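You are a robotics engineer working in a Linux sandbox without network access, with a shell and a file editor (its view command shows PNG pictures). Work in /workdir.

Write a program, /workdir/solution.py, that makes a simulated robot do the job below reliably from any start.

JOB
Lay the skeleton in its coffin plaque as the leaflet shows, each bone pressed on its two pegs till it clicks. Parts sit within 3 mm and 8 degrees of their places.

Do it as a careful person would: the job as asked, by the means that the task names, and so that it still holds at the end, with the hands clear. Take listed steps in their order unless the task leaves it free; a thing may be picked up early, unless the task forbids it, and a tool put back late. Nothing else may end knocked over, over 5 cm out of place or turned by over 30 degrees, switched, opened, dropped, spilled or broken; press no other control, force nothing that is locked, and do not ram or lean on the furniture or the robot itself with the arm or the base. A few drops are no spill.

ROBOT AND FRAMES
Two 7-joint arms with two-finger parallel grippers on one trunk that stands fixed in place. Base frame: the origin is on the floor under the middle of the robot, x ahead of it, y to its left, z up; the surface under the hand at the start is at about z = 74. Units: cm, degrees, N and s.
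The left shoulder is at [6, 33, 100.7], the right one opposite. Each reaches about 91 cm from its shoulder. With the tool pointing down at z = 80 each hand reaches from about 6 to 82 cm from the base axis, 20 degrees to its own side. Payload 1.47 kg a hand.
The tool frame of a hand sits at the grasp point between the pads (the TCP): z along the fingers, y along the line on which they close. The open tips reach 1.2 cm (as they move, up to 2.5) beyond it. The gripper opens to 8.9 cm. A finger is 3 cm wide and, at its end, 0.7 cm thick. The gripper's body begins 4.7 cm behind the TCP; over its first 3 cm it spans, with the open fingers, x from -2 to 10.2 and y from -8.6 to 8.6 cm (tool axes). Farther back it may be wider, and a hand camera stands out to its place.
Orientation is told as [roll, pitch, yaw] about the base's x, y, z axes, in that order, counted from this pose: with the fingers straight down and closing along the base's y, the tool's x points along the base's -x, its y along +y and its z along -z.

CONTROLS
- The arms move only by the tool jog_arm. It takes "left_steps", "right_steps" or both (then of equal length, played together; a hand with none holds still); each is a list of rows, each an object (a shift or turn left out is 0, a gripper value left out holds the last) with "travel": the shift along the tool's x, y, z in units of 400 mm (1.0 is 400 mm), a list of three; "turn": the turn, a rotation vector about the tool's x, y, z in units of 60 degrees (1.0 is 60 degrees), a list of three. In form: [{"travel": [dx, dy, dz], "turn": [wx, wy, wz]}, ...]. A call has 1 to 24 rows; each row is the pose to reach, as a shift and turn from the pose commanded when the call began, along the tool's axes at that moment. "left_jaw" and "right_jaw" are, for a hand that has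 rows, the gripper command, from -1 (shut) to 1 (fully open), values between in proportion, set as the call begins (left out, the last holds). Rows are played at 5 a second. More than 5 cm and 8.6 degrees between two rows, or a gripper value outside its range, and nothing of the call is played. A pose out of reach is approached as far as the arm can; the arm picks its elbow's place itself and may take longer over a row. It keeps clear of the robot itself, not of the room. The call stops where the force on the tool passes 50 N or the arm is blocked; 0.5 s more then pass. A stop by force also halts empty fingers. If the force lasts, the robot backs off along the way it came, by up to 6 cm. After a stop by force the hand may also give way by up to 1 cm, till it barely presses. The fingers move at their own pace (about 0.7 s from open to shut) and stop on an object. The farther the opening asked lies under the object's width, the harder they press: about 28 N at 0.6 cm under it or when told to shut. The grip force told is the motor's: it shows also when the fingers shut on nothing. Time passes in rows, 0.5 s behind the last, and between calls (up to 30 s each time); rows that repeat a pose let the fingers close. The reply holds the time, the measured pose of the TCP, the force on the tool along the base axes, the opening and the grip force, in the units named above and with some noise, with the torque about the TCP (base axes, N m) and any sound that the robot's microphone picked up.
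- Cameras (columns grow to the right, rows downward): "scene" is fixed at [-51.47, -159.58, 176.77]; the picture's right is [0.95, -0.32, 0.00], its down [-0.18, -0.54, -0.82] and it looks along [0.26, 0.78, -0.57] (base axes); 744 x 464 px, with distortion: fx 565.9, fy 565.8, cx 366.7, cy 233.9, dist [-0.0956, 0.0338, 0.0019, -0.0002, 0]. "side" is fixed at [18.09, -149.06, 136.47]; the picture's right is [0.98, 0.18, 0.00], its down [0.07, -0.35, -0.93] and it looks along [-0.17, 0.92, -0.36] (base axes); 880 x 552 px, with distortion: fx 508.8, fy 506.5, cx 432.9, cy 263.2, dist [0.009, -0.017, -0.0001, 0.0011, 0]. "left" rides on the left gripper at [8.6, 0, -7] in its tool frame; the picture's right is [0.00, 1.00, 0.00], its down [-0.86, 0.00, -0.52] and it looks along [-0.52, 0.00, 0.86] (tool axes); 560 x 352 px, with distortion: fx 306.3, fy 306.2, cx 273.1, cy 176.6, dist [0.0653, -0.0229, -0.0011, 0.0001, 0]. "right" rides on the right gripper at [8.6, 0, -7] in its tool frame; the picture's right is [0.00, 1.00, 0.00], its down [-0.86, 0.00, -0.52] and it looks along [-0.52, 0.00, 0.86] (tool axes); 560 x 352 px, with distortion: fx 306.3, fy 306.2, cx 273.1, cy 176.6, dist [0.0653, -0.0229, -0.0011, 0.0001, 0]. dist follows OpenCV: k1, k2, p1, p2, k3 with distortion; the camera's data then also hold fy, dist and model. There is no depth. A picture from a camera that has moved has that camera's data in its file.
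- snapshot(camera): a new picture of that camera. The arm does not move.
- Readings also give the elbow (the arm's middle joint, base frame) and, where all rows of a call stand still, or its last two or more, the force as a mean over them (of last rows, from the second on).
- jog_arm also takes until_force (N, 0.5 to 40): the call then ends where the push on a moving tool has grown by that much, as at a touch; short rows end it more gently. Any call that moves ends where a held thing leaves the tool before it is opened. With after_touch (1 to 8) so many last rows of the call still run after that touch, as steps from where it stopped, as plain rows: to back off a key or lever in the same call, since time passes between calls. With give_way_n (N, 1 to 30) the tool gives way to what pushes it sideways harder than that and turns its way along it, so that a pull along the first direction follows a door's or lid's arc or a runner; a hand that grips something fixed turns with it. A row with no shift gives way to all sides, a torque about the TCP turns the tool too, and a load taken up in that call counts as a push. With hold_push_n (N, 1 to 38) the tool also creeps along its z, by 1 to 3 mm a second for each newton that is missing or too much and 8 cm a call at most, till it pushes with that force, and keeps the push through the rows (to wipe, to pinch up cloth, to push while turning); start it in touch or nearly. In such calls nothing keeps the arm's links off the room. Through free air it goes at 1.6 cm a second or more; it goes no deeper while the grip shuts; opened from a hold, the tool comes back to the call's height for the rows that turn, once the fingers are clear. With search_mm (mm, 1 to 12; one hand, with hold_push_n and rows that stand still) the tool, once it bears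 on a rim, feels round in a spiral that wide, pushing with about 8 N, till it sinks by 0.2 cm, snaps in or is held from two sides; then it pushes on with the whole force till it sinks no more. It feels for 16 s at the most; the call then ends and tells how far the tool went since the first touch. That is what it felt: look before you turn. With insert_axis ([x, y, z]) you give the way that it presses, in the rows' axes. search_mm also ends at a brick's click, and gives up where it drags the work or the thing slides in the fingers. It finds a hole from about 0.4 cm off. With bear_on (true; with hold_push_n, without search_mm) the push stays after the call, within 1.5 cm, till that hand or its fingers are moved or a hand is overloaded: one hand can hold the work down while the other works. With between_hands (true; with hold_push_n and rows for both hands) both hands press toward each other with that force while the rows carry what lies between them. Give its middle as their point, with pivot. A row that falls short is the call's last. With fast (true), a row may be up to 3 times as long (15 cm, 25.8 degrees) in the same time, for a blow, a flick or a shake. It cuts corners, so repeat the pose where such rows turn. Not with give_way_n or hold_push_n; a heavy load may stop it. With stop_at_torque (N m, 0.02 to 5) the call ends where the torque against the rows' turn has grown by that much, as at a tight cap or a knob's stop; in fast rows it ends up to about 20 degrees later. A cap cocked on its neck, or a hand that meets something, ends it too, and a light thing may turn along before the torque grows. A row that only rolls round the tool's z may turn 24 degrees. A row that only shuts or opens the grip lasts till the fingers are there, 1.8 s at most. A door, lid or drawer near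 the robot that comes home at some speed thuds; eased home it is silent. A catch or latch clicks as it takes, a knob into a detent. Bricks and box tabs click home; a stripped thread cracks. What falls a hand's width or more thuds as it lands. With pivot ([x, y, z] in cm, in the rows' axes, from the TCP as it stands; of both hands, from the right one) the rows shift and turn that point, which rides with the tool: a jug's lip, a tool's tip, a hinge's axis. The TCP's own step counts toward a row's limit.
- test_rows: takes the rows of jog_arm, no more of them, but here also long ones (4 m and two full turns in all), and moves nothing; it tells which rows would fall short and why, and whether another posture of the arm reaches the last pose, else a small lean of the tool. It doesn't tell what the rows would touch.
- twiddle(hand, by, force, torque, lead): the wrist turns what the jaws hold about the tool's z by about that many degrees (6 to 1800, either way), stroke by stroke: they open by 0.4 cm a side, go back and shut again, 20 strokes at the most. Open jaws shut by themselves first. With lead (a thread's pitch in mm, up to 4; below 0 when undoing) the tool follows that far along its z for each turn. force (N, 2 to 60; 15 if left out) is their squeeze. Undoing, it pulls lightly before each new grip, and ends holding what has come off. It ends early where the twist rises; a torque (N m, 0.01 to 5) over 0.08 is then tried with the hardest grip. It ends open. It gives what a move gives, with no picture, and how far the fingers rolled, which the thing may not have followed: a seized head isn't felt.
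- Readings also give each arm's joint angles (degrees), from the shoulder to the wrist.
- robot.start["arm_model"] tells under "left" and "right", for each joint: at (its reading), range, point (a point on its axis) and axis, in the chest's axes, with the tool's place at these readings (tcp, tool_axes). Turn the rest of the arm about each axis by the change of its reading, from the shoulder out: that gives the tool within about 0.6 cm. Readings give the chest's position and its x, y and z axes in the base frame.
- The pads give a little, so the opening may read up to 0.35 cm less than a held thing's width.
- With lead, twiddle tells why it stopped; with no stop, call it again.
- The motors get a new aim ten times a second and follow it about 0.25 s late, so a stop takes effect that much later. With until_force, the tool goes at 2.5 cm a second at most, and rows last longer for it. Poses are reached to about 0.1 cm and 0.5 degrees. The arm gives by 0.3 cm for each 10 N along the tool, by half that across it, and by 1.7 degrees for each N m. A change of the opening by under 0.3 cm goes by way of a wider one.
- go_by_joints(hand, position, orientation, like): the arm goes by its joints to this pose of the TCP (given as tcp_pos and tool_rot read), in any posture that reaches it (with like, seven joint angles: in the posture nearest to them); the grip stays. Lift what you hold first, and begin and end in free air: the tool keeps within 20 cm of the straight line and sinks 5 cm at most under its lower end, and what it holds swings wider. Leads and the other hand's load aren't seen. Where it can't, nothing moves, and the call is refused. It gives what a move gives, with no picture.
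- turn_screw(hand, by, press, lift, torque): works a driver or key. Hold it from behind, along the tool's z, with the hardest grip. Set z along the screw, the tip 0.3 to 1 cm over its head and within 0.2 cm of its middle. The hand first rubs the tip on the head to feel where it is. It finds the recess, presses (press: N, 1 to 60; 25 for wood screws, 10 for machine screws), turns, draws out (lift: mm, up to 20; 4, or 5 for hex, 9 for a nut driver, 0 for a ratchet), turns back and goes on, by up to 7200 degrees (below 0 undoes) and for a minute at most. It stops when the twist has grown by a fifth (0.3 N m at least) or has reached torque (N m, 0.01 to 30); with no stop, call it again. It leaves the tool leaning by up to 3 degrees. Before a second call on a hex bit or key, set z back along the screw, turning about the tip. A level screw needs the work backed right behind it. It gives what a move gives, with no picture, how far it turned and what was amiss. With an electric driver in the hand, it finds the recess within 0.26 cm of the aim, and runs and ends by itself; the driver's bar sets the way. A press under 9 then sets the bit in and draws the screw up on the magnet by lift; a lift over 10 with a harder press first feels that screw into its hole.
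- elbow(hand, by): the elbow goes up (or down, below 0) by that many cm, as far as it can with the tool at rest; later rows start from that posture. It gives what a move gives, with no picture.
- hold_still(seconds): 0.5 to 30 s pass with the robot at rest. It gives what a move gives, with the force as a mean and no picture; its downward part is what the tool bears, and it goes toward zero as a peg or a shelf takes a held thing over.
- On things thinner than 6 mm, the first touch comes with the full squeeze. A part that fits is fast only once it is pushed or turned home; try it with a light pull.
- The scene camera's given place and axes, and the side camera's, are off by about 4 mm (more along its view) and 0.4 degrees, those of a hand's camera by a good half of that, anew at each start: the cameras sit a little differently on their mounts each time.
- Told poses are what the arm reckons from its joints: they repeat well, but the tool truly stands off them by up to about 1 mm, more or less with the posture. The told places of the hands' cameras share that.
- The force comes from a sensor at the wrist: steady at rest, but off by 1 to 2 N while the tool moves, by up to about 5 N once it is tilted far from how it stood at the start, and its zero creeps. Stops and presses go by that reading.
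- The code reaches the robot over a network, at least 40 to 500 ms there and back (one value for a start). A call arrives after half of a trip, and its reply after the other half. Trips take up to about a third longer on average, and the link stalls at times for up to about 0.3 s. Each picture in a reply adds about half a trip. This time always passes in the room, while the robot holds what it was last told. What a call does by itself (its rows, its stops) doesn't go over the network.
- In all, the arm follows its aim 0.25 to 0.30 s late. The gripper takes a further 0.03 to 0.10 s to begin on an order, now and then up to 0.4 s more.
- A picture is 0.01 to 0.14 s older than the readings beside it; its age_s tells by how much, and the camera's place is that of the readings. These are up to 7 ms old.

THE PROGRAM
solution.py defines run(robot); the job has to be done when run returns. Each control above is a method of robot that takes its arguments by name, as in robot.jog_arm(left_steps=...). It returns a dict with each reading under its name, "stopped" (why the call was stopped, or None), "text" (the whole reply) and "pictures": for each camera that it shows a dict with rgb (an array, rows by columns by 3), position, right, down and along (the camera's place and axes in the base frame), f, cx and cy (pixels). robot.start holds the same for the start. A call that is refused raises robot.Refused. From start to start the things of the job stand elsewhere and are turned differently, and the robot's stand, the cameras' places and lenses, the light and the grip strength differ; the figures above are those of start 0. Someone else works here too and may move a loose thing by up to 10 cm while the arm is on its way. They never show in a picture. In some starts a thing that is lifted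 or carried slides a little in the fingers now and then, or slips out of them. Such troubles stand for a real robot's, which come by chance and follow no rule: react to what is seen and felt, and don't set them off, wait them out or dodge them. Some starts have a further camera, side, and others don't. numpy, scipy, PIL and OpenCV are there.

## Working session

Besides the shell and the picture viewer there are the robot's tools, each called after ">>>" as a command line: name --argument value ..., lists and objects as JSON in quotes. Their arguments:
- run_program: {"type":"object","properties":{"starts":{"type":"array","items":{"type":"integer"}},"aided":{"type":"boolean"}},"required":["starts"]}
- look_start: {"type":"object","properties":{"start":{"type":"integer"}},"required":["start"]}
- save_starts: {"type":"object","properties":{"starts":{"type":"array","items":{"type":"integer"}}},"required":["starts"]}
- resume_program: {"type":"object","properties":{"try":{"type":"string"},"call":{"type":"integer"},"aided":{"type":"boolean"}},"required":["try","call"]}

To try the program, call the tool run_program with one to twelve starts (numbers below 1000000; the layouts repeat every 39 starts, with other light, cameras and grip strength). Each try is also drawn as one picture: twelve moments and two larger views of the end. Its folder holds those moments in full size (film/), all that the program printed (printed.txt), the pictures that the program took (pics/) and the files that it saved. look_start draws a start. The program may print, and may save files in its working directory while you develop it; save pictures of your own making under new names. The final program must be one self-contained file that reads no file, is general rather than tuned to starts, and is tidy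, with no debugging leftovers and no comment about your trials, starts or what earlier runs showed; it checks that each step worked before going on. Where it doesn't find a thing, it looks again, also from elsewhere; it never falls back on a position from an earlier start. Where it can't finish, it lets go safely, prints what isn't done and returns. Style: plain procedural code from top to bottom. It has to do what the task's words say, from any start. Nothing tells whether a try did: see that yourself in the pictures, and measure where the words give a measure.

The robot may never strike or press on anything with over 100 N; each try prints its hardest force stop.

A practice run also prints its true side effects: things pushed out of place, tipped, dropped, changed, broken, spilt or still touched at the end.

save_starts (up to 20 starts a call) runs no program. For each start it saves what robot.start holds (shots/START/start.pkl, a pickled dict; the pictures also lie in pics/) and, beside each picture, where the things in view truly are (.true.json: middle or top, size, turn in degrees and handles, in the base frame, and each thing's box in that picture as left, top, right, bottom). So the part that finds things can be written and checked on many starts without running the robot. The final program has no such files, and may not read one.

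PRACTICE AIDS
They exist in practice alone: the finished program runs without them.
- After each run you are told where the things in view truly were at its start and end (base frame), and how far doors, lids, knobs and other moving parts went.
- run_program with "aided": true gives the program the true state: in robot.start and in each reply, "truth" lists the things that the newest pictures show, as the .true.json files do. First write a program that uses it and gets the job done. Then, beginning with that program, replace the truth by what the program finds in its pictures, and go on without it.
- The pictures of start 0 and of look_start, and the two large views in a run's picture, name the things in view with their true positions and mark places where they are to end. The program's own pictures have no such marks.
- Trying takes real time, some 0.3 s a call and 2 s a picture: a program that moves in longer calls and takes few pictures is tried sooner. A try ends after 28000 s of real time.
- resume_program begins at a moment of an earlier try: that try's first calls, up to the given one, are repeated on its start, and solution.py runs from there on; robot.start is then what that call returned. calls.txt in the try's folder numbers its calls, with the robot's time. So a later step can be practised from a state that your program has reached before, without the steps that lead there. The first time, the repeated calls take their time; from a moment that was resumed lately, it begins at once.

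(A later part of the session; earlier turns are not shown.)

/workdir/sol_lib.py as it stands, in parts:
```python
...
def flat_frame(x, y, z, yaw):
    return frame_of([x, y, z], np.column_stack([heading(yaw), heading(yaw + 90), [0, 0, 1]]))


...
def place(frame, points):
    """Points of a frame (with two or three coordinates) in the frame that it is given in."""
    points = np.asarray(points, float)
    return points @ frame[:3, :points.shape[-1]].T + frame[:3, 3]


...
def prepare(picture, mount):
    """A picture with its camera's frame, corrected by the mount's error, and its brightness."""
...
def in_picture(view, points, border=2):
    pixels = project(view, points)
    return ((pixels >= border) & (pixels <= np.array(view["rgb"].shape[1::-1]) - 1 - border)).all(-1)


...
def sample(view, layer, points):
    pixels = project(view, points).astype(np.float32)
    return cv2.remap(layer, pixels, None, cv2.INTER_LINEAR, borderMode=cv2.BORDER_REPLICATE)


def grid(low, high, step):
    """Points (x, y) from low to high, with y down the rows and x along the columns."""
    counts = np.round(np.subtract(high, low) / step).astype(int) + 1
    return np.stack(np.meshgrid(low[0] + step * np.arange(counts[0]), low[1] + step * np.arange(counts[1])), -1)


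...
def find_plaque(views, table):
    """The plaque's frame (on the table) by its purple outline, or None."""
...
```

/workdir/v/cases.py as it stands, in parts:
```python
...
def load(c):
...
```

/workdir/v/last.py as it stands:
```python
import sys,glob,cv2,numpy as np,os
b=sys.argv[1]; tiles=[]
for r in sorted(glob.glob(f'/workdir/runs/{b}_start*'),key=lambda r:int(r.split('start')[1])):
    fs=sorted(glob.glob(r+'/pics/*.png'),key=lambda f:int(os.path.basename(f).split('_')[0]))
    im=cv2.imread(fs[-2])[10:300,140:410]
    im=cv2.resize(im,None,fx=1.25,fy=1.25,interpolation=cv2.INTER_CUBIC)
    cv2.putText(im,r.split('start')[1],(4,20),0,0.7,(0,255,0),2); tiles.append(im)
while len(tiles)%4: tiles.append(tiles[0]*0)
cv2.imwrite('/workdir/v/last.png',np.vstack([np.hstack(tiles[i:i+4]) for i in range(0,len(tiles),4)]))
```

>>> run_program --starts '[51,52,53,54,55,56,57,58,59,60,61,62]'

```text
start 51: the program ran to its end; ended at 822 s after 376 calls; force stops 0; side effects: none; picture: runs/021_start51/film.png
truly, at the start (base frame, cm): coffin plaque middle [59.0, 4.0, 75.0], turned -90.0 degrees; flat skeleton ribcage middle [47.5, -20.5, 74.5], turned 6.0 degrees; flat skeleton skull middle [56.6, -9.8, 74.5], turned 162.0 degrees; flat skeleton pelvis middle [55.4, -18.1, 74.5], turned 118.0 degrees; thigh bone middle [71.0, 25.7, 74.5], turned -104.0 degrees; thigh bone middle [43.7, -11.7, 74.5], turned -171.0 degrees; shin bone middle [58.0, 21.0, 74.5], turned 151.0 degrees; shin bone middle [68.8, -12.4, 74.5], turned 164.0 degrees; flat skeleton foot middle [49.4, 27.1, 74.5], turned -88.0 degrees; flat skeleton foot middle [63.9, -16.5, 74.5], turned 82.0 degrees; upper arm bone middle [43.8, 21.5, 74.5], turned 170.0 degrees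; upper arm bone middle [63.8, -23.7, 74.5], turned 84.0 degrees; forearm bone middle [37.7, 14.4, 74.5], turned 136.0 degrees; forearm bone middle [39.0, -6.2, 74.5], turned -100.0 degrees; flat skeleton hand middle [35.6, 4.7, 74.5], turned 179.0 degrees; flat skeleton hand middle [70.5, -21.2, 74.5], turned 50.0 degrees
truly, at the end (base frame, cm): coffin plaque middle [59.0, 4.1, 75.0], turned -90.0 degrees; flat skeleton ribcage middle [64.5, 4.1, 75.8], turned -90.0 degrees; flat skeleton skull middle [69.6, 4.1, 75.8], turned -90.0 degrees; flat skeleton pelvis middle [60.3, 4.1, 75.8], turned -90.0 degrees; thigh bone middle [56.2, 6.0, 75.8], turned -90.0 degrees; thigh bone middle [56.2, 2.2, 75.8], turned -90.0 degrees; shin bone middle [51.3, 6.0, 75.8], turned 90.0 degrees; shin bone middle [51.3, 2.2, 75.8], turned 90.0 degrees; flat skeleton foot middle [47.5, 6.0, 75.8], turned -91.0 degrees; flat skeleton foot middle [47.5, 2.2, 75.8], turned -91.0 degrees; upper arm bone middle [64.7, 9.4, 75.8], turned 90.0 degrees; upper arm bone middle [64.7, -1.2, 75.8], turned 89.0 degrees; forearm bone middle [61.0, 9.4, 75.8], turned 90.0 degrees; forearm bone middle [61.0, -1.2, 75.8], turned -91.0 degrees; flat skeleton hand middle [57.7, 9.4, 75.8], turned -91.0 degrees; flat skeleton hand middle [57.6, -1.2, 75.8], turned -90.0 degrees
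All fifteen bones have clicked on their pegs.

start 52: the program ran to its end; ended at 1201 s after 574 calls; force stops 0; side effects: none; picture: runs/021_start52/film.png
truly, at the start (base frame, cm): coffin plaque middle [64.0, 9.0, 75.0], turned -90.0 degrees; flat skeleton ribcage middle [70.1, -4.8, 74.5], turned -176.0 degrees; flat skeleton skull middle [59.3, -17.0, 74.5], turned 17.0 degrees; flat skeleton pelvis middle [66.8, -15.9, 74.5], turned 119.0 degrees; thigh bone middle [70.4, 24.6, 74.5], turned 57.0 degrees; thigh bone middle [55.8, -7.3, 74.5], turned -50.0 degrees; shin bone middle [61.5, 24.0, 74.5], turned -129.0 degrees; shin bone middle [78.1, -6.0, 74.5], turned -122.0 degrees; flat skeleton foot middle [76.9, 24.2, 74.5], turned 109.0 degrees; flat skeleton foot middle [80.8, -22.3, 74.5], turned 154.0 degrees; upper arm bone middle [70.1, 31.8, 74.5], turned 122.0 degrees; upper arm bone middle [56.3, -24.3, 74.5], turned -10.0 degrees; forearm bone middle [46.0, 15.8, 74.5], turned -6.0 degrees; forearm bone middle [75.1, -14.3, 74.5], turned -149.0 degrees; flat skeleton hand middle [48.2, -4.1, 74.5], turned 13.0 degrees; flat skeleton hand middle [38.6, -5.7, 74.5], turned 126.0 degrees
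truly, at the end (base frame, cm): coffin plaque middle [64.0, 9.0, 75.0], turned -90.0 degrees; flat skeleton ribcage middle [69.5, 9.0, 75.8], turned -90.0 degrees; flat skeleton skull middle [74.6, 9.0, 75.8], turned -90.0 degrees; flat skeleton pelvis middle [65.3, 9.0, 75.8], turned -90.0 degrees; thigh bone middle [61.2, 10.9, 75.8], turned 90.0 degrees; thigh bone middle [61.2, 7.1, 75.8], turned -90.0 degrees; shin bone middle [56.3, 7.1, 75.8], turned -91.0 degrees; shin bone middle [56.3, 10.9, 75.8], turned -90.0 degrees; flat skeleton foot middle [52.5, 7.1, 75.8], turned -90.0 degrees; flat skeleton foot middle [52.5, 10.9, 75.8], turned -90.0 degrees; upper arm bone middle [69.7, 14.3, 75.8], turned 90.0 degrees; upper arm bone middle [69.7, 3.7, 75.8], turned -90.0 degrees; forearm bone middle [66.0, 14.3, 75.8], turned 90.0 degrees; forearm bone middle [66.0, 3.7, 75.8], turned -90.0 degrees; flat skeleton hand middle [62.7, 14.3, 75.8], turned -91.0 degrees; flat skeleton hand middle [62.6, 3.7, 75.8], turned -90.0 degrees
The shin slid in the fingers or missed its pegs, and was laid down to be gripped anew.
The upper arm slipped from the fingers and is looked for.
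All fifteen bones have clicked on their pegs.

start 53: the program ran to its end; ended at 1358 s after 596 calls; force stops 0; side effects: none; picture: runs/021_start53/film.png
truly, at the start (base frame, cm): coffin plaque middle [59.7, 13.1, 75.0], turned -93.0 degrees; flat skeleton ribcage middle [56.6, -10.5, 74.5], turned -51.0 degrees; flat skeleton skull middle [33.8, 0.4, 74.5], turned 43.0 degrees; flat skeleton pelvis middle [68.5, -2.6, 74.5], turned -42.0 degrees; thigh bone middle [39.9, 33.4, 74.5], turned -82.0 degrees; thigh bone middle [35.5, -13.6, 74.5], turned 83.0 degrees; shin bone middle [58.2, 32.6, 74.5], turned 81.0 degrees; shin bone middle [52.3, 29.2, 74.5], turned -8.0 degrees; flat skeleton foot middle [43.1, 26.8, 74.5], turned 106.0 degrees; flat skeleton foot middle [52.9, -2.1, 74.5], turned 40.0 degrees; upper arm bone middle [61.5, 42.4, 74.5], turned 33.0 degrees; upper arm bone middle [46.5, -6.0, 74.5], turned 9.0 degrees; forearm bone middle [53.2, 39.4, 74.5], turned 49.0 degrees; forearm bone middle [66.7, -13.7, 74.5], turned -162.0 degrees; flat skeleton hand middle [70.2, 28.3, 74.5], turned 169.0 degrees; flat skeleton hand middle [37.3, 13.3, 74.5], turned -57.0 degrees
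truly, at the end (base frame, cm): coffin plaque middle [59.7, 13.0, 75.0], turned -93.0 degrees; flat skeleton ribcage middle [65.2, 12.8, 75.8], turned -93.0 degrees; flat skeleton skull middle [70.3, 12.6, 75.8], turned -92.0 degrees; flat skeleton pelvis middle [61.0, 13.0, 75.8], turned -92.0 degrees; thigh bone middle [57.0, 15.1, 75.8], turned 88.0 degrees; thigh bone middle [56.8, 11.3, 75.8], turned 88.0 degrees; shin bone middle [51.9, 11.5, 75.8], turned 88.0 degrees; shin bone middle [52.1, 15.3, 75.8], turned 88.0 degrees; flat skeleton foot middle [48.3, 15.5, 75.8], turned -93.0 degrees; flat skeleton foot middle [48.2, 11.7, 75.8], turned -93.0 degrees; upper arm bone middle [65.6, 18.1, 75.8], turned 88.0 degrees; upper arm bone middle [65.2, 7.5, 75.8], turned -92.0 degrees; forearm bone middle [61.5, 7.7, 75.8], turned -92.0 degrees; forearm bone middle [61.9, 18.2, 75.8], turned -93.0 degrees; flat skeleton hand middle [58.2, 7.8, 75.8], turned -92.0 degrees; flat skeleton hand middle [58.6, 18.4, 75.8], turned -92.0 degrees
The skull slipped from the fingers and is looked for.
The thigh slipped from the fingers and is looked for.
The thigh slid in the fingers or missed its pegs, and was laid down to be gripped anew.
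The forearm slipped from the fingers and is looked for.
The hand slipped from the fingers and is looked for.
All fifteen bones have clicked on their pegs.

start 54: the program ran to its end; ended at 724 s after 426 calls; force stops 0; side effects: none; picture: runs/021_start54/film.png
truly, at the start (base frame, cm): coffin plaque middle [70.2, 12.3, 75.0], turned -87.0 degrees; flat skeleton ribcage middle [79.5, -3.0, 74.5], turned -107.0 degrees; flat skeleton skull middle [65.6, -17.1, 74.5], turned -27.0 degrees; flat skeleton pelvis middle [43.3, -3.0, 74.5], turned -100.0 degrees; thigh bone middle [55.7, 26.9, 74.5], turned 160.0 degrees; thigh bone middle [83.3, -11.9, 74.5], turned 159.0 degrees; shin bone middle [63.6, 35.0, 74.5], turned 84.0 degrees; shin bone middle [47.3, 6.0, 74.5], turned 23.0 degrees; flat skeleton foot middle [70.8, 36.9, 74.5], turned -73.0 degrees; flat skeleton foot middle [69.1, -0.4, 74.5], turned 60.0 degrees; upper arm bone middle [81.1, 33.0, 74.5], turned -22.0 degrees; upper arm bone middle [62.9, -9.9, 74.5], turned 163.0 degrees; forearm bone middle [70.8, 29.4, 74.5], turned -125.0 degrees; forearm bone middle [56.0, -8.2, 74.5], turned 140.0 degrees; flat skeleton hand middle [61.3, 29.4, 74.5], turned 71.0 degrees; flat skeleton hand middle [60.9, -3.4, 74.5], turned -163.0 degrees
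truly, at the end (base frame, cm): coffin plaque middle [70.2, 12.2, 75.0], turned -87.0 degrees; flat skeleton ribcage middle [75.7, 12.5, 75.8], turned -87.0 degrees; flat skeleton skull middle [80.8, 12.8, 75.8], turned -87.0 degrees; flat skeleton pelvis middle [71.5, 12.3, 75.8], turned -87.0 degrees; thigh bone middle [67.3, 14.0, 75.8], turned 93.0 degrees; thigh bone middle [67.5, 10.2, 75.8], turned -87.0 degrees; shin bone middle [62.4, 13.7, 75.8], turned 93.0 degrees; shin bone middle [62.6, 9.9, 75.8], turned -87.0 degrees; flat skeleton foot middle [58.7, 13.5, 75.8], turned -87.0 degrees; flat skeleton foot middle [58.9, 9.7, 75.8], turned -87.0 degrees; upper arm bone middle [75.6, 17.8, 75.8], turned 93.0 degrees; upper arm bone middle [76.2, 7.2, 75.8], turned -87.0 degrees; forearm bone middle [71.9, 17.6, 75.8], turned -87.0 degrees; forearm bone middle [72.5, 7.0, 75.8], turned -87.0 degrees; flat skeleton hand middle [68.6, 17.5, 75.8], turned -87.0 degrees; flat skeleton hand middle [69.2, 6.9, 75.8], turned -87.0 degrees
All fifteen bones have clicked on their pegs.

start 55: the program ran to its end; ended at 717 s after 365 calls; force stops 0; side effects: none; picture: runs/021_start55/film.png
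truly, at the start (base frame, cm): coffin plaque middle [64.0, -1.0, 75.0], turned -90.0 degrees; flat skeleton ribcage middle [45.2, -20.7, 74.5], turned 145.0 degrees; flat skeleton skull middle [47.1, -32.5, 74.5], turned 73.0 degrees; flat skeleton pelvis middle [54.3, -26.5, 74.5], turned -110.0 degrees; thigh bone middle [68.4, 26.2, 74.5], turned 89.0 degrees; thigh bone middle [72.2, -21.7, 74.5], turned -170.0 degrees; shin bone middle [39.4, 18.1, 74.5], turned 61.0 degrees; shin bone middle [77.0, -13.9, 74.5], turned 127.0 degrees; flat skeleton foot middle [39.2, 4.4, 74.5], turned 55.0 degrees; flat skeleton foot middle [63.1, -26.4, 74.5], turned 66.0 degrees; upper arm bone middle [66.1, 15.5, 74.5], turned 19.0 degrees; upper arm bone middle [56.7, -32.9, 74.5], turned -73.0 degrees; forearm bone middle [55.7, 22.1, 74.5], turned 32.0 degrees; forearm bone middle [68.8, -30.2, 74.5], turned -84.0 degrees; flat skeleton hand middle [43.0, 11.0, 74.5], turned -106.0 degrees; flat skeleton hand middle [52.3, -18.4, 74.5], turned -35.0 degrees
truly, at the end (base frame, cm): coffin plaque middle [64.0, -1.0, 75.0], turned -90.0 degrees; flat skeleton ribcage middle [69.5, -1.0, 75.8], turned -90.0 degrees; flat skeleton skull middle [74.6, -1.0, 75.8], turned -90.0 degrees; flat skeleton pelvis middle [65.3, -1.0, 75.8], turned -90.0 degrees; thigh bone middle [61.2, 0.9, 75.8], turned 90.0 degrees; thigh bone middle [61.2, -2.9, 75.8], turned 90.0 degrees; shin bone middle [56.3, 0.9, 75.8], turned 90.0 degrees; shin bone middle [56.3, -2.9, 75.8], turned 90.0 degrees; flat skeleton foot middle [52.5, 0.9, 75.8], turned -91.0 degrees; flat skeleton foot middle [52.5, -2.9, 75.8], turned -90.0 degrees; upper arm bone middle [69.7, 4.3, 75.8], turned 91.0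 degrees; upper arm bone middle [69.7, -6.3, 75.8], turned -90.0 degrees; forearm bone middle [66.0, 4.3, 75.8], turned 91.0 degrees; forearm bone middle [66.0, -6.3, 75.8], turned -90.0 degrees; flat skeleton hand middle [62.7, 4.3, 75.8], turned -90.0 degrees; flat skeleton hand middle [62.7, -6.3, 75.8], turned -90.0 degrees
All fifteen bones have clicked on their pegs.

start 56: the program ran to its end; ended at 1060 s after 508 calls; force stops 0; side effects: none; picture: runs/021_start56/film.png
truly, at the start (base frame, cm): coffin plaque middle [69.3, 12.9, 75.0], turned -89.0 degrees; flat skeleton ribcage middle [42.0, 1.3, 74.5], turned -26.0 degrees; flat skeleton skull middle [50.3, -12.9, 74.5], turned 58.0 degrees; flat skeleton pelvis middle [59.2, -19.9, 74.5], turned 45.0 degrees; thigh bone middle [52.3, 29.4, 74.5], turned -1.0 degrees; thigh bone middle [68.6, -12.9, 74.5], turned 125.0 degrees; shin bone middle [68.5, 35.2, 74.5], turned -43.0 degrees; shin bone middle [67.4, 26.7, 74.5], turned -134.0 degrees; flat skeleton foot middle [61.8, 27.8, 74.5], turned 69.0 degrees; flat skeleton foot middle [58.4, 0.5, 74.5], turned -125.0 degrees; upper arm bone middle [88.6, 37.6, 74.5], turned 136.0 degrees; upper arm bone middle [49.2, 17.7, 74.5], turned -77.0 degrees; forearm bone middle [60.8, 44.8, 74.5], turned -128.0 degrees; forearm bone middle [76.5, -16.0, 74.5], turned 104.0 degrees; flat skeleton hand middle [80.1, 28.4, 74.5], turned 123.0 degrees; flat skeleton hand middle [58.9, -5.5, 74.5], turned 168.0 degrees
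truly, at the end (base frame, cm): coffin plaque middle [63.2, 9.5, 75.0], turned -87.0 degrees; flat skeleton ribcage middle [68.7, 9.8, 75.8], turned -87.0 degrees; flat skeleton skull middle [73.8, 10.0, 75.8], turned -87.0 degrees; flat skeleton pelvis middle [64.5, 9.5, 75.8], turned -87.0 degrees; thigh bone middle [60.3, 11.2, 75.8], turned 93.0 degrees; thigh bone middle [60.5, 7.5, 75.8], turned 93.0 degrees; shin bone middle [55.4, 11.0, 75.8], turned -87.0 degrees; shin bone middle [55.6, 7.2, 75.8], turned -88.0 degrees; flat skeleton foot middle [51.8, 7.0, 75.8], turned -87.0 degrees; flat skeleton foot middle [51.6, 10.8, 75.8], turned -87.0 degrees; upper arm bone middle [69.1, 4.5, 75.8], turned -87.0 degrees; upper arm bone middle [68.6, 15.1, 75.8], turned -87.0 degrees; forearm bone middle [64.9, 14.9, 75.8], turned -87.0 degrees; forearm bone middle [65.4, 4.3, 75.8], turned 93.0 degrees; flat skeleton hand middle [61.6, 14.7, 75.8], turned -87.0 degrees; flat skeleton hand middle [62.1, 4.1, 75.8], turned -87.0 degrees
The shin slipped from the fingers and is looked for.
All fifteen bones have clicked on their pegs.

start 57: the program ran to its end; ended at 873 s after 455 calls; force stops 0; side effects: none; picture: runs/021_start57/film.png
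truly, at the start (base frame, cm): coffin plaque middle [64.0, -6.0, 75.0], turned -90.0 degrees; flat skeleton ribcage middle [65.8, -20.4, 74.5], turned -74.0 degrees; flat skeleton skull middle [45.3, -9.8, 74.5], turned 153.0 degrees; flat skeleton pelvis middle [36.4, -26.0, 74.5], turned 48.0 degrees; thigh bone middle [53.6, -19.7, 74.5], turned -101.0 degrees; thigh bone middle [64.2, -36.0, 74.5], turned 153.0 degrees; shin bone middle [78.3, 14.0, 74.5], turned 2.0 degrees; shin bone middle [47.3, -28.2, 74.5], turned -179.0 degrees; flat skeleton foot middle [43.7, 9.0, 74.5], turned 26.0 degrees; flat skeleton foot middle [53.5, -25.7, 74.5], turned -134.0 degrees; upper arm bone middle [73.1, 7.6, 74.5], turned -6.0 degrees; upper arm bone middle [62.4, -28.2, 74.5], turned 8.0 degrees; forearm bone middle [39.4, 2.3, 74.5], turned 7.0 degrees; forearm bone middle [50.5, -35.4, 74.5], turned 117.0 degrees; flat skeleton hand middle [60.7, 8.7, 74.5], turned 165.0 degrees; flat skeleton hand middle [75.9, -31.1, 74.5], turned 74.0 degrees
truly, at the end (base frame, cm): coffin plaque middle [64.0, -6.0, 75.0], turned -90.0 degrees; flat skeleton ribcage middle [69.5, -6.0, 75.8], turned -90.0 degrees; flat skeleton skull middle [74.6, -6.0, 75.8], turned -90.0 degrees; flat skeleton pelvis middle [65.3, -6.0, 75.8], turned -90.0 degrees; thigh bone middle [61.2, -7.9, 75.8], turned -90.0 degrees; thigh bone middle [61.2, -4.1, 75.8], turned 90.0 degrees; shin bone middle [56.3, -4.1, 75.8], turned -90.0 degrees; shin bone middle [56.3, -7.9, 75.8], turned 90.0 degrees; flat skeleton foot middle [52.5, -4.1, 75.8], turned -90.0 degrees; flat skeleton foot middle [52.5, -7.9, 75.8], turned -90.0 degrees; upper arm bone middle [69.7, -0.7, 75.8], turned 90.0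 degrees; upper arm bone middle [69.7, -11.3, 75.8], turned -90.0 degrees; forearm bone middle [66.0, -0.7, 75.8], turned -90.0 degrees; forearm bone middle [66.0, -11.3, 75.8], turned 90.0 degrees; flat skeleton hand middle [62.7, -0.7, 75.8], turned -90.0 degrees; flat skeleton hand middle [62.7, -11.3, 75.8], turned -90.0 degrees
The shin slipped from the fingers and is looked for.
All fifteen bones have clicked on their pegs.

start 58: the program ran to its end; ended at 729 s after 425 calls; force stops 0; side effects: none; picture: runs/021_start58/film.png
truly, at the start (base frame, cm): coffin plaque middle [64.0, 9.0, 75.0], turned -90.0 degrees; flat skeleton ribcage middle [45.2, -14.9, 74.5], turned -49.0 degrees; flat skeleton skull middle [54.1, -18.6, 74.5], turned 120.0 degrees; flat skeleton pelvis middle [62.5, -21.6, 74.5], turned -46.0 degrees; thigh bone middle [54.5, 22.1, 74.5], turned -66.0 degrees; thigh bone middle [62.9, -3.0, 74.5], turned -100.0 degrees; shin bone middle [70.9, 33.3, 74.5], turned 31.0 degrees; shin bone middle [64.8, -9.2, 74.5], turned -127.0 degrees; flat skeleton foot middle [70.0, 25.6, 74.5], turned 6.0 degrees; flat skeleton foot middle [46.2, 15.4, 74.5], turned 31.0 degrees; upper arm bone middle [63.4, 37.0, 74.5], turned -147.0 degrees; upper arm bone middle [42.3, 1.8, 74.5], turned 79.0 degrees; forearm bone middle [47.3, 28.6, 74.5], turned 75.0 degrees; forearm bone middle [85.5, 25.0, 74.5], turned 160.0 degrees; flat skeleton hand middle [53.7, 31.7, 74.5], turned 62.0 degrees; flat skeleton hand middle [73.4, -6.9, 74.5], turned 60.0 degrees
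truly, at the end (base frame, cm): coffin plaque middle [63.9, 8.9, 75.0], turned -90.0 degrees; flat skeleton ribcage middle [69.4, 8.9, 75.8], turned -90.0 degrees; flat skeleton skull middle [74.5, 8.9, 75.8], turned -90.0 degrees; flat skeleton pelvis middle [65.2, 8.9, 75.8], turned -90.0 degrees; thigh bone middle [61.1, 10.8, 75.8], turned -90.0 degrees; thigh bone middle [61.1, 7.0, 75.8], turned -90.0 degrees; shin bone middle [56.2, 10.8, 75.8], turned 90.0 degrees; shin bone middle [56.2, 7.0, 75.8], turned -90.0 degrees; flat skeleton foot middle [52.4, 10.8, 75.8], turned -91.0 degrees; flat skeleton foot middle [52.4, 7.0, 75.8], turned -90.0 degrees; upper arm bone middle [69.6, 14.2, 75.8], turned -90.0 degrees; upper arm bone middle [69.6, 3.6, 75.8], turned 90.0 degrees; forearm bone middle [65.9, 14.2, 75.8], turned 90.0 degrees; forearm bone middle [65.9, 3.6, 75.8], turned -90.0 degrees; flat skeleton hand middle [62.6, 3.6, 75.8], turned -90.0 degrees; flat skeleton hand middle [62.6, 14.2, 75.8], turned -90.0 degrees
All fifteen bones have clicked on their pegs.

start 59: the program ran to its end; ended at 711 s after 384 calls; force stops 0; side effects: none; picture: runs/021_start59/film.png
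truly, at the start (base frame, cm): coffin plaque middle [58.4, 12.3, 75.0], turned -89.0 degrees; flat skeleton ribcage middle [31.1, -4.5, 74.5], turned 147.0 degrees; flat skeleton skull middle [58.3, -1.2, 74.5], turned -155.0 degrees; flat skeleton pelvis middle [70.6, -11.7, 74.5], turned 103.0 degrees; thigh bone middle [50.9, 37.2, 74.5], turned 95.0 degrees; thigh bone middle [43.9, -14.5, 74.5], turned 32.0 degrees; shin bone middle [55.6, 26.3, 74.5], turned -101.0 degrees; shin bone middle [65.8, -3.1, 74.5], turned -38.0 degrees; flat skeleton foot middle [42.4, 34.3, 74.5], turned -124.0 degrees; flat skeleton foot middle [39.4, 3.1, 74.5], turned 133.0 degrees; upper arm bone middle [61.9, 33.5, 74.5], turned 145.0 degrees; upper arm bone middle [48.4, 24.8, 74.5], turned -49.0 degrees; forearm bone middle [35.5, 30.7, 74.5], turned -14.0 degrees; forearm bone middle [56.2, -14.0, 74.5], turned 42.0 degrees; flat skeleton hand middle [69.5, 36.3, 74.5], turned -38.0 degrees; flat skeleton hand middle [44.1, -7.0, 74.5], turned -59.0 degrees
truly, at the end (base frame, cm): coffin plaque middle [58.3, 12.3, 75.0], turned -89.0 degrees; flat skeleton ribcage middle [63.8, 12.4, 75.8], turned -88.0 degrees; flat skeleton skull middle [68.9, 12.6, 75.8], turned -89.0 degrees; flat skeleton pelvis middle [59.6, 12.3, 75.8], turned -89.0 degrees; thigh bone middle [55.5, 14.1, 75.8], turned 92.0 degrees; thigh bone middle [55.6, 10.3, 75.8], turned 92.0 degrees; shin bone middle [50.6, 14.0, 75.8], turned -88.0 degrees; shin bone middle [50.7, 10.2, 75.8], turned 91.0 degrees; flat skeleton foot middle [46.8, 13.9, 75.8], turned -89.0 degrees; flat skeleton foot middle [46.9, 10.1, 75.8], turned -89.0 degrees; upper arm bone middle [63.9, 17.7, 75.8], turned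 91.0 degrees; upper arm bone middle [64.1, 7.1, 75.8], turned -88.0 degrees; forearm bone middle [60.2, 17.6, 75.8], turned 92.0 degrees; forearm bone middle [60.4, 7.0, 75.8], turned 91.0 degrees; flat skeleton hand middle [56.9, 17.6, 75.8], turned -89.0 degrees; flat skeleton hand middle [57.1, 7.0, 75.8], turned -89.0 degrees
All fifteen bones have clicked on their pegs.

start 60: the program ran to its end; ended at 720 s after 379 calls; force stops 0; side effects: none; picture: runs/021_start60/film.png
truly, at the start (base frame, cm): coffin plaque middle [55.7, 14.9, 75.0], turned -90.0 degrees; flat skeleton ribcage middle [59.1, -4.3, 74.5], turned -84.0 degrees; flat skeleton skull middle [56.2, -13.9, 74.5], turned -129.0 degrees; flat skeleton pelvis middle [67.7, -10.1, 74.5], turned -166.0 degrees; thigh bone middle [37.1, 20.3, 74.5], turned -57.0 degrees; thigh bone middle [47.7, -4.8, 74.5], turned -76.0 degrees; shin bone middle [61.8, 29.2, 74.5], turned -174.0 degrees; shin bone middle [41.8, -2.9, 74.5], turned -158.0 degrees; flat skeleton foot middle [64.1, 42.9, 74.5], turned 102.0 degrees; flat skeleton foot middle [65.8, -19.7, 74.5], turned 175.0 degrees; upper arm bone middle [51.0, 28.8, 74.5], turned -108.0 degrees; upper arm bone middle [70.2, -3.0, 74.5], turned -21.0 degrees; forearm bone middle [51.6, 36.8, 74.5], turned 102.0 degrees; forearm bone middle [38.5, -9.1, 74.5], turned -116.0 degrees; flat skeleton hand middle [54.3, 42.1, 74.5], turned -15.0 degrees; flat skeleton hand middle [49.1, 0.8, 74.5], turned -119.0 degrees
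truly, at the end (base frame, cm): coffin plaque middle [55.7, 14.9, 75.0], turned -90.0 degrees; flat skeleton ribcage middle [61.2, 14.9, 75.8], turned -90.0 degrees; flat skeleton skull middle [66.3, 14.9, 75.8], turned -90.0 degrees; flat skeleton pelvis middle [57.0, 14.9, 75.8], turned -90.0 degrees; thigh bone middle [52.9, 16.8, 75.8], turned -90.0 degrees; thigh bone middle [52.9, 13.0, 75.8], turned -90.0 degrees; shin bone middle [48.0, 16.8, 75.8], turned -91.0 degrees; shin bone middle [48.0, 13.0, 75.8], turned 89.0 degrees; flat skeleton foot middle [44.2, 16.8, 75.8], turned -90.0 degrees; flat skeleton foot middle [44.2, 13.0, 75.8], turned -91.0 degrees; upper arm bone middle [61.4, 20.2, 75.8], turned -90.0 degrees; upper arm bone middle [61.4, 9.6, 75.8], turned -90.0 degrees; forearm bone middle [57.7, 20.2, 75.8], turned 91.0 degrees; forearm bone middle [57.7, 9.6, 75.8], turned -90.0 degrees; flat skeleton hand middle [54.4, 20.2, 75.8], turned -90.0 degrees; flat skeleton hand middle [54.3, 9.6, 75.8], turned -90.0 degrees
All fifteen bones have clicked on their pegs.

start 61: the program ran to its end; ended at 870 s after 464 calls; force stops 0; side effects: none; picture: runs/021_start61/film.png
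truly, at the start (base frame, cm): coffin plaque middle [64.0, 14.0, 75.0], turned -90.0 degrees; flat skeleton ribcage middle [73.7, -3.9, 74.5], turned 67.0 degrees; flat skeleton skull middle [42.7, 12.7, 74.5], turned 146.0 degrees; flat skeleton pelvis middle [74.6, -15.9, 74.5], turned -68.0 degrees; thigh bone middle [66.6, 43.7, 74.5], turned 107.0 degrees; thigh bone middle [56.1, 0.4, 74.5], turned -15.0 degrees; shin bone middle [77.4, 32.1, 74.5], turned 126.0 degrees; shin bone middle [66.2, 30.7, 74.5], turned 96.0 degrees; flat skeleton foot middle [40.0, 36.7, 74.5], turned -156.0 degrees; flat skeleton foot middle [45.8, 3.2, 74.5], turned 32.0 degrees; upper arm bone middle [58.8, 27.1, 74.5], turned 28.0 degrees; upper arm bone middle [65.7, -10.1, 74.5], turned -109.0 degrees; forearm bone middle [60.1, 40.3, 74.5], turned -170.0 degrees; forearm bone middle [54.0, -16.4, 74.5], turned 14.0 degrees; flat skeleton hand middle [64.6, 36.3, 74.5], turned -177.0 degrees; flat skeleton hand middle [44.5, -3.3, 74.5], turned 167.0 degrees
truly, at the end (base frame, cm): coffin plaque middle [66.3, 18.1, 75.0], turned -88.0 degrees; flat skeleton ribcage middle [71.8, 18.3, 75.8], turned -88.0 degrees; flat skeleton skull middle [76.9, 18.4, 75.8], turned -88.0 degrees; flat skeleton pelvis middle [67.6, 18.1, 75.8], turned -88.0 degrees; thigh bone middle [63.4, 19.9, 75.8], turned -88.0 degrees; thigh bone middle [63.5, 16.1, 75.8], turned 92.0 degrees; shin bone middle [58.6, 16.0, 75.8], turned 92.0 degrees; shin bone middle [58.5, 19.8, 75.8], turned 92.0 degrees; flat skeleton foot middle [54.8, 19.7, 75.8], turned -88.0 degrees; flat skeleton foot middle [54.9, 15.9, 75.8], turned -88.0 degrees; upper arm bone middle [71.8, 23.6, 75.8], turned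 92.0 degrees; upper arm bone middle [72.1, 13.0, 75.8], turned -89.0 degrees; forearm bone middle [68.1, 23.4, 75.8], turned 92.0 degrees; forearm bone middle [68.4, 12.9, 75.8], turned 91.0 degrees; flat skeleton hand middle [64.8, 23.4, 75.8], turned -87.0 degrees; flat skeleton hand middle [65.1, 12.8, 75.8], turned -88.0 degrees
The thigh slipped from the fingers and is looked for.
The hand slipped from the fingers and is looked for.
All fifteen bones have clicked on their pegs.

start 62: the program ran to its end; ended at 739 s after 363 calls; force stops 0; side effects: none; picture: runs/021_start62/film.png
truly, at the start (base frame, cm): coffin plaque middle [50.6, 0.0, 75.0], turned -88.0 degrees; flat skeleton ribcage middle [62.3, -21.6, 74.5], turned -92.0 degrees; flat skeleton skull middle [75.0, -21.8, 74.5], turned -82.0 degrees; flat skeleton pelvis middle [53.3, -17.3, 74.5], turned -108.0 degrees; thigh bone middle [69.9, 11.2, 74.5], turned 47.0 degrees; thigh bone middle [43.8, -15.5, 74.5], turned 34.0 degrees; shin bone middle [73.1, 4.9, 74.5], turned 36.0 degrees; shin bone middle [53.2, -32.3, 74.5], turned 17.0 degrees; flat skeleton foot middle [55.8, 22.6, 74.5], turned -64.0 degrees; flat skeleton foot middle [43.7, 16.5, 74.5], turned 34.0 degrees; upper arm bone middle [73.8, 24.9, 74.5], turned 7.0 degrees; upper arm bone middle [77.6, -6.8, 74.5], turned 138.0 degrees; forearm bone middle [56.9, 18.0, 74.5], turned -89.0 degrees; forearm bone middle [67.6, -15.8, 74.5], turned -80.0 degrees; flat skeleton hand middle [68.8, -7.6, 74.5], turned 4.0 degrees; flat skeleton hand middle [68.3, -24.2, 74.5], turned -93.0 degrees
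truly, at the end (base frame, cm): coffin plaque middle [50.6, 0.0, 75.0], turned -87.0 degrees; flat skeleton ribcage middle [56.1, 0.3, 75.8], turned -87.0 degrees; flat skeleton skull middle [61.2, 0.5, 75.8], turned -88.0 degrees; flat skeleton pelvis middle [51.9, 0.1, 75.8], turned -87.0 degrees; thigh bone middle [47.7, 1.8, 75.8], turned 93.0 degrees; thigh bone middle [47.9, -2.0, 75.8], turned -87.0 degrees; shin bone middle [42.8, 1.6, 75.8], turned 92.0 degrees; shin bone middle [43.0, -2.2, 75.8], turned 92.0 degrees; flat skeleton foot middle [39.1, 1.4, 75.8], turned -87.0 degrees; flat skeleton foot middle [39.2, -2.4, 75.8], turned -88.0 degrees; upper arm bone middle [56.1, 5.6, 75.8], turned 92.0 degrees; upper arm bone middle [56.5, -5.0, 75.8], turned 92.0 degrees; forearm bone middle [52.4, 5.4, 75.8], turned -87.0 degrees; forearm bone middle [52.9, -5.2, 75.8], turned -87.0 degrees; flat skeleton hand middle [49.5, -5.3, 75.8], turned -88.0 degrees; flat skeleton hand middle [49.1, 5.3, 75.8], turned -88.0 degrees
All fifteen bones have clicked on their pegs.
```

```bash
cd /workdir; cmp solution.py final_v7.py && echo same; cat v/shift.py | head -30; python3 v/shift.py 021 2>&1 | tail -30 | cut -c1-220; python3 v/last.py 021
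```

```text
same
import re,glob,sys,numpy as np,collections
rows=collections.defaultdict(list)
for f in sorted(sum((glob.glob(f'runs/{b}_start*/log.txt') for b in sys.argv[1:]),[])):
    last=None;plan=None;pend=None
    for l in open(f):
        m=re.match(r'#\d+ PLAN (.*?) hand=(\w+) turn=(-?\d+) lean=(\d+)',l)
        if m: plan=m.groups()
        m=re.match(r'#(\d+) pegs \d+ \[.*?\] \S+ \[(.*?), (.*?)\] (\S+)',l)
        if m:
            p=np.array([float(m[2]),float(m[3])])
            if pend: rows[pend[0]].append((int(pend[1]),round(float(np.linalg.norm(p-last)),2),pend[2])); pend=None
            last=p
        if ' pressed ' in l and 'snap' in l: pend=(plan[0],plan[3],f.split('/')[1]+':'+l.split()[0]+' w='+l.split('snap')[1].split()[0])
for k,v in rows.items():
    a=np.array([x[1] for x in v]); print(k,len(v),'median',np.median(a),'big',[x for x in v if x[1]>0.22], 'leans',sorted(collections.Counter(x[0] for x in v).items()))
```

View /workdir/v/last.png

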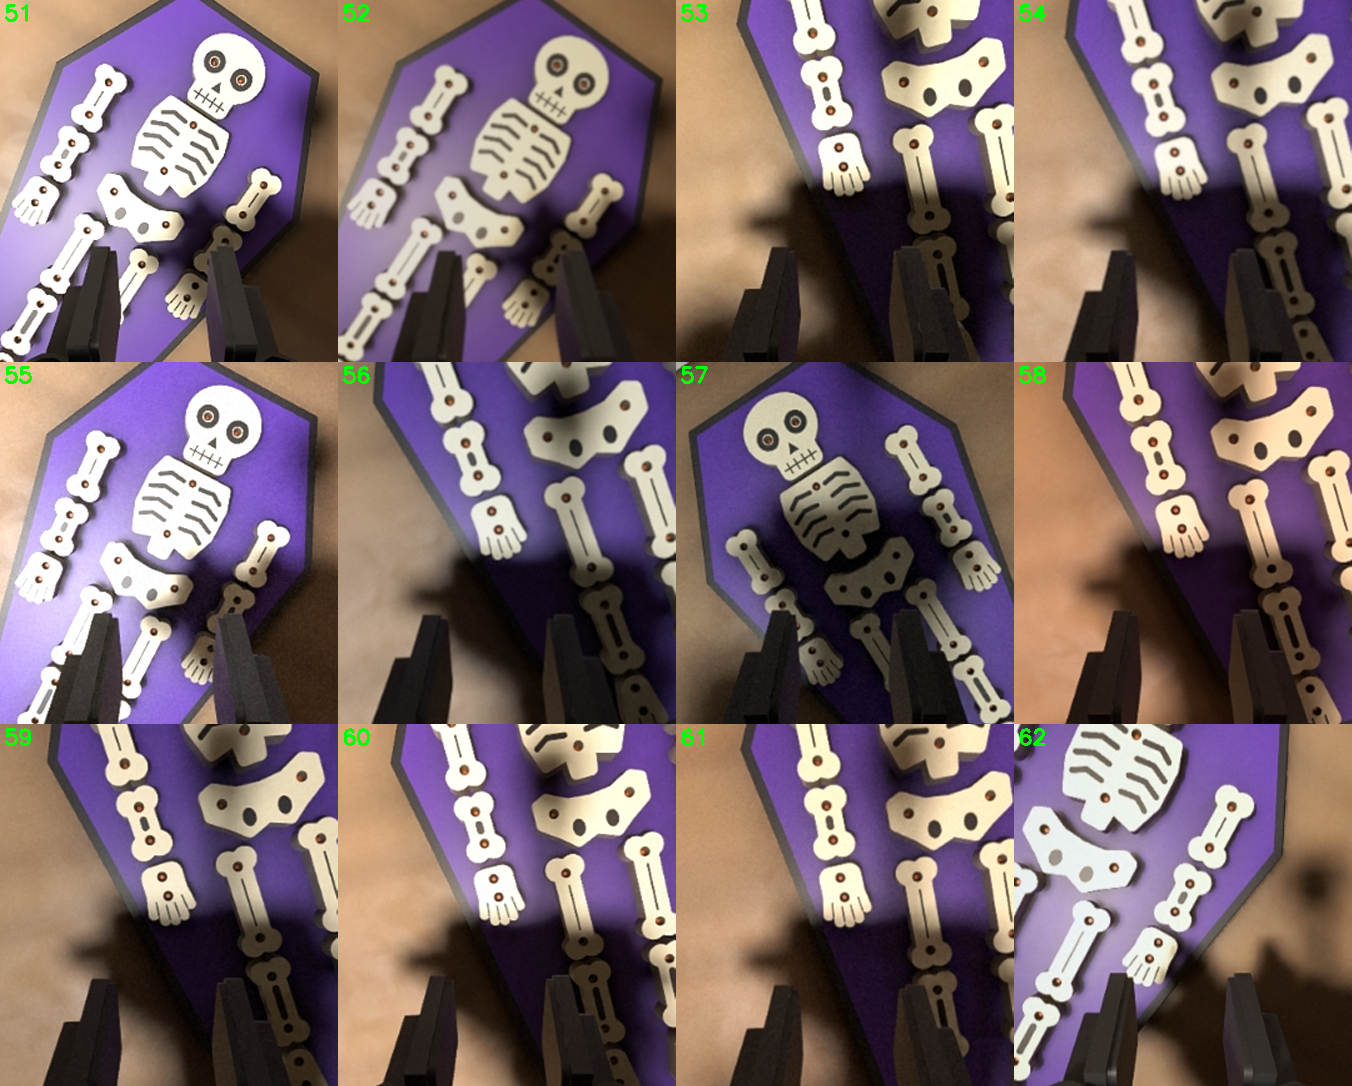

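```bash
cd /workdir; cat v/last.py; ls runs/021_start56/pics | head -8; ls runs/021_start56/pics | tail -6; sed -n '20,40p' runs/021_start56/calls.txt | cut -c1-130; cat runs/021_start56/pics/$(ls runs/021_start56/pics | grep json | sed -n 8p) | head -c 500
python3 - <<'E'
import glob,cv2,numpy as np
tiles=[]
for s in range(51,63):
    fs=sorted(f for f in glob.glob(f'runs/021_start{s}/pics/*.png') if 'left' in f or 'right' in f)[-2:]
    im=np.hstack([cv2.resize(cv2.imread(f)[:,100:460],(240,235),interpolation=cv2.INTER_AREA) for f in fs]); cv2.putText(im,str(s),(4,20),0,0.7,(0,255,0),2); tiles.append(im)
cv2.imwrite('v/ends21.png',np.vstack([np.hstack(tiles[i:i+3]) for i in range(0,12,3)]))
E
```

```text
import sys,glob,cv2,numpy as np,os
b=sys.argv[1]; tiles=[]
for r in sorted(glob.glob(f'/workdir/runs/{b}_start*'),key=lambda r:int(r.split('start')[1])):
    fs=sorted(glob.glob(r+'/pics/*.png'),key=lambda f:int(os.path.basename(f).split('_')[0]))
    im=cv2.imread(fs[-2])[10:300,140:410]
    im=cv2.resize(im,None,fx=1.25,fy=1.25,interpolation=cv2.INTER_CUBIC)
    cv2.putText(im,r.split('start')[1],(4,20),0,0.7,(0,255,0),2); tiles.append(im)
while len(tiles)%4: tiles.append(tiles[0]*0)
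cv2.imwrite('/workdir/v/last.png',np.vstack([np.hstack(tiles[i:i+4]) for i in range(0,len(tiles),4)]))
000_left.json
000_left.png
000_right.json
000_right.png
000_scene.json
000_scene.png
000_side.json
000_side.png
553_left.json
553_left.png
556_left.json
556_left.png
558_left.json
558_left.png
20 43.3 s jog_arm
21 43.7 s snapshot
22 45.8 s jog_arm
23 46.1 s snapshot
24 48.2 s jog_arm
25 48.5 s snapshot
26 53.5 s jog_arm
27 53.9 s snapshot
28 58.4 s jog_arm
29 58.7 s snapshot
30 63.2 s jog_arm
31 64.5 s jog_arm
32 68.0 s jog_arm
33 69.1 s jog_arm
34 71.7 s jog_arm
35 72.0 s snapshot
36 74.4 s jog_arm
37 74.8 s snapshot
38 78.6 s jog_arm
39 79.0 s snapshot
40 83.4 s jog_arm
{"position": [65.89, 33.5, 104.05], "right": [0.0004, -1.0, 0.0022], "down": [-0.9268, -0.0011, -0.3755], "along": [0.3755, -0.0019, -0.9268], "f": 306.3, "cx": 273.1, "cy": 176.6, "fy": 306.2, "dist": [0.0653, -0.0229, -0.0011, 0.0001, 0], "model": "radial", "age_s": 0.034}
```

View /workdir/v/ends21.png

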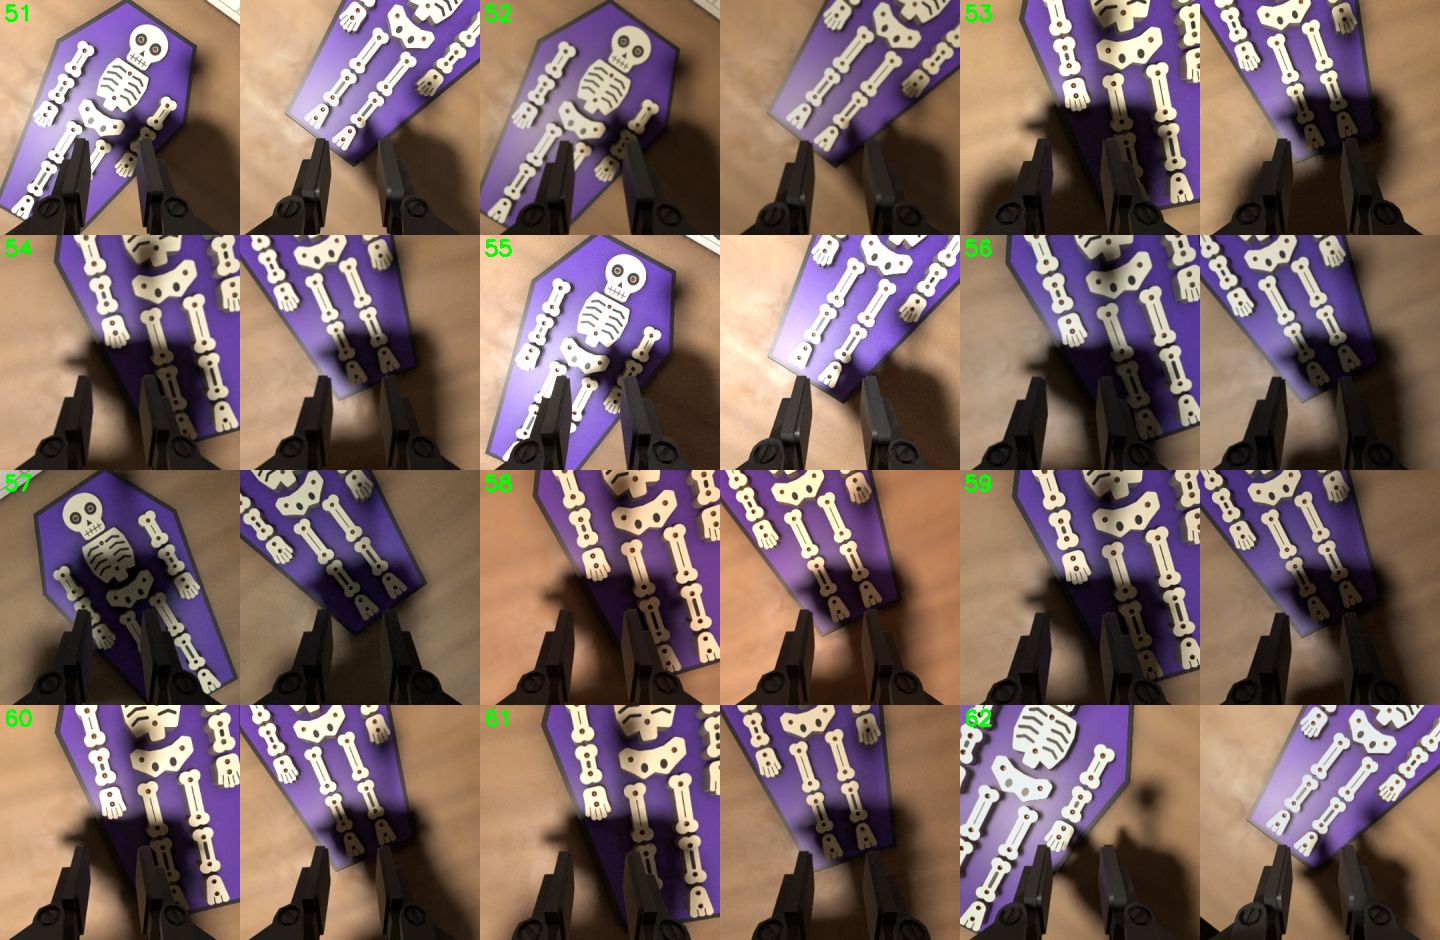

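```bash
cd /workdir; cat > v/chk21.py <<'E'
import sys,glob,json,os; sys.path.insert(0,'/workdir')
from sol_lib import *
def view(f):
    d=json.load(open(f[:-3]+'json')); d['rgb']=cv2.imread(f)[...,::-1].copy(); return prepare(d,np.zeros(6)),d['rgb']
def pics(s): return sorted((f for f in glob.glob(f'/workdir/runs/021_start{s}/pics/*.png') if 'left' in f or 'right' in f),key=lambda f:int(os.path.basename(f).split('_')[0]))
rib={51:(64.5,4.1),52:(69.5,9),53:(65.2,12.8),54:(75.7,12.5),55:(69.5,-1),56:(68.7,9.8),57:(69.5,-6),58:(69.4,8.9),59:(63.8,12.4),60:(61.2,14.9),61:(71.8,18.3),62:(56.1,.3)}
tiles=[]
for s,p in rib.items():
    for f in pics(s)[::-1]:
        v,rgb=view(f)
        if in_picture(v,np.array([[p[0]+7.5,p[1],76.3],[p[0],p[1]+6.5,76.3],[p[0],p[1]-6.5,76.3]])).all(): break
    pts=place(flat_frame(*p,76.3,-90),grid((-8,-8.5),(8,8.5),0.055))[::-1]
    im=np.ascontiguousarray(sample(v,rgb,pts)[...,::-1].astype(np.uint8)); cv2.putText(im,f'{s} {os.path.basename(f)[:3]}/{os.path.basename(pics(s)[-1])[:3]}',(4,18),0,0.55,(0,255,0),2); tiles.append(im)
cv2.imwrite('/workdir/v/heads21.png',np.vstack([np.hstack(tiles[i:i+4]) for i in range(0,12,4)]))
for s in (56,61):
    out=[]
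    for f in pics(s)[:22]:
        fr=find_plaque([view(f)[0]],74.0)
        if fr is not None: out.append(f"{os.path.basename(f)[:3]}:({fr[0,3]:.0f},{fr[1,3]:.0f})")
    print(s,' '.join(out))
E
python3 v/chk21.py; sed -n '26,45p' runs/021_start61/calls.txt | tr '\n' ';'
```

```text
56 000:(70,12) 000:(69,13) 013:(69,13) 020:(69,13) 030:(69,13) 035:(69,13) 038:(69,13) 046:(63,10) 049:(63,10) 054:(63,9) 062:(63,9) 067:(63,10) 077:(63,10)
61 000:(60,68) 000:(64,15) 013:(64,14) 025:(64,14) 030:(63,14) 032:(64,14) 040:(64,14) 045:(64,15) 048:(63,13) 055:(65,18) 058:(66,18) 060:(66,19) 063:(66,17) 070:(65,18)
26 46.2 s snapshot;27 50.5 s jog_arm;28 51.4 s jog_arm;29 54.4 s jog_arm;30 56.0 s jog_arm;31 59.2 s jog_arm;32 59.4 s snapshot;33 82.7 s jog_arm;34 83.8 s go_by_joints;35 86.9 s jog_arm;36 87.0 s snapshot;37 91.1 s jog_arm;38 91.3 s snapshot;39 93.7 s jog_arm;40 94.6 s jog_arm;41 97.6 s jog_arm;42 98.6 s jog_arm;43 100.7 s jog_arm;44 100.8 s snapshot;45 103.0 s jog_arm;
```

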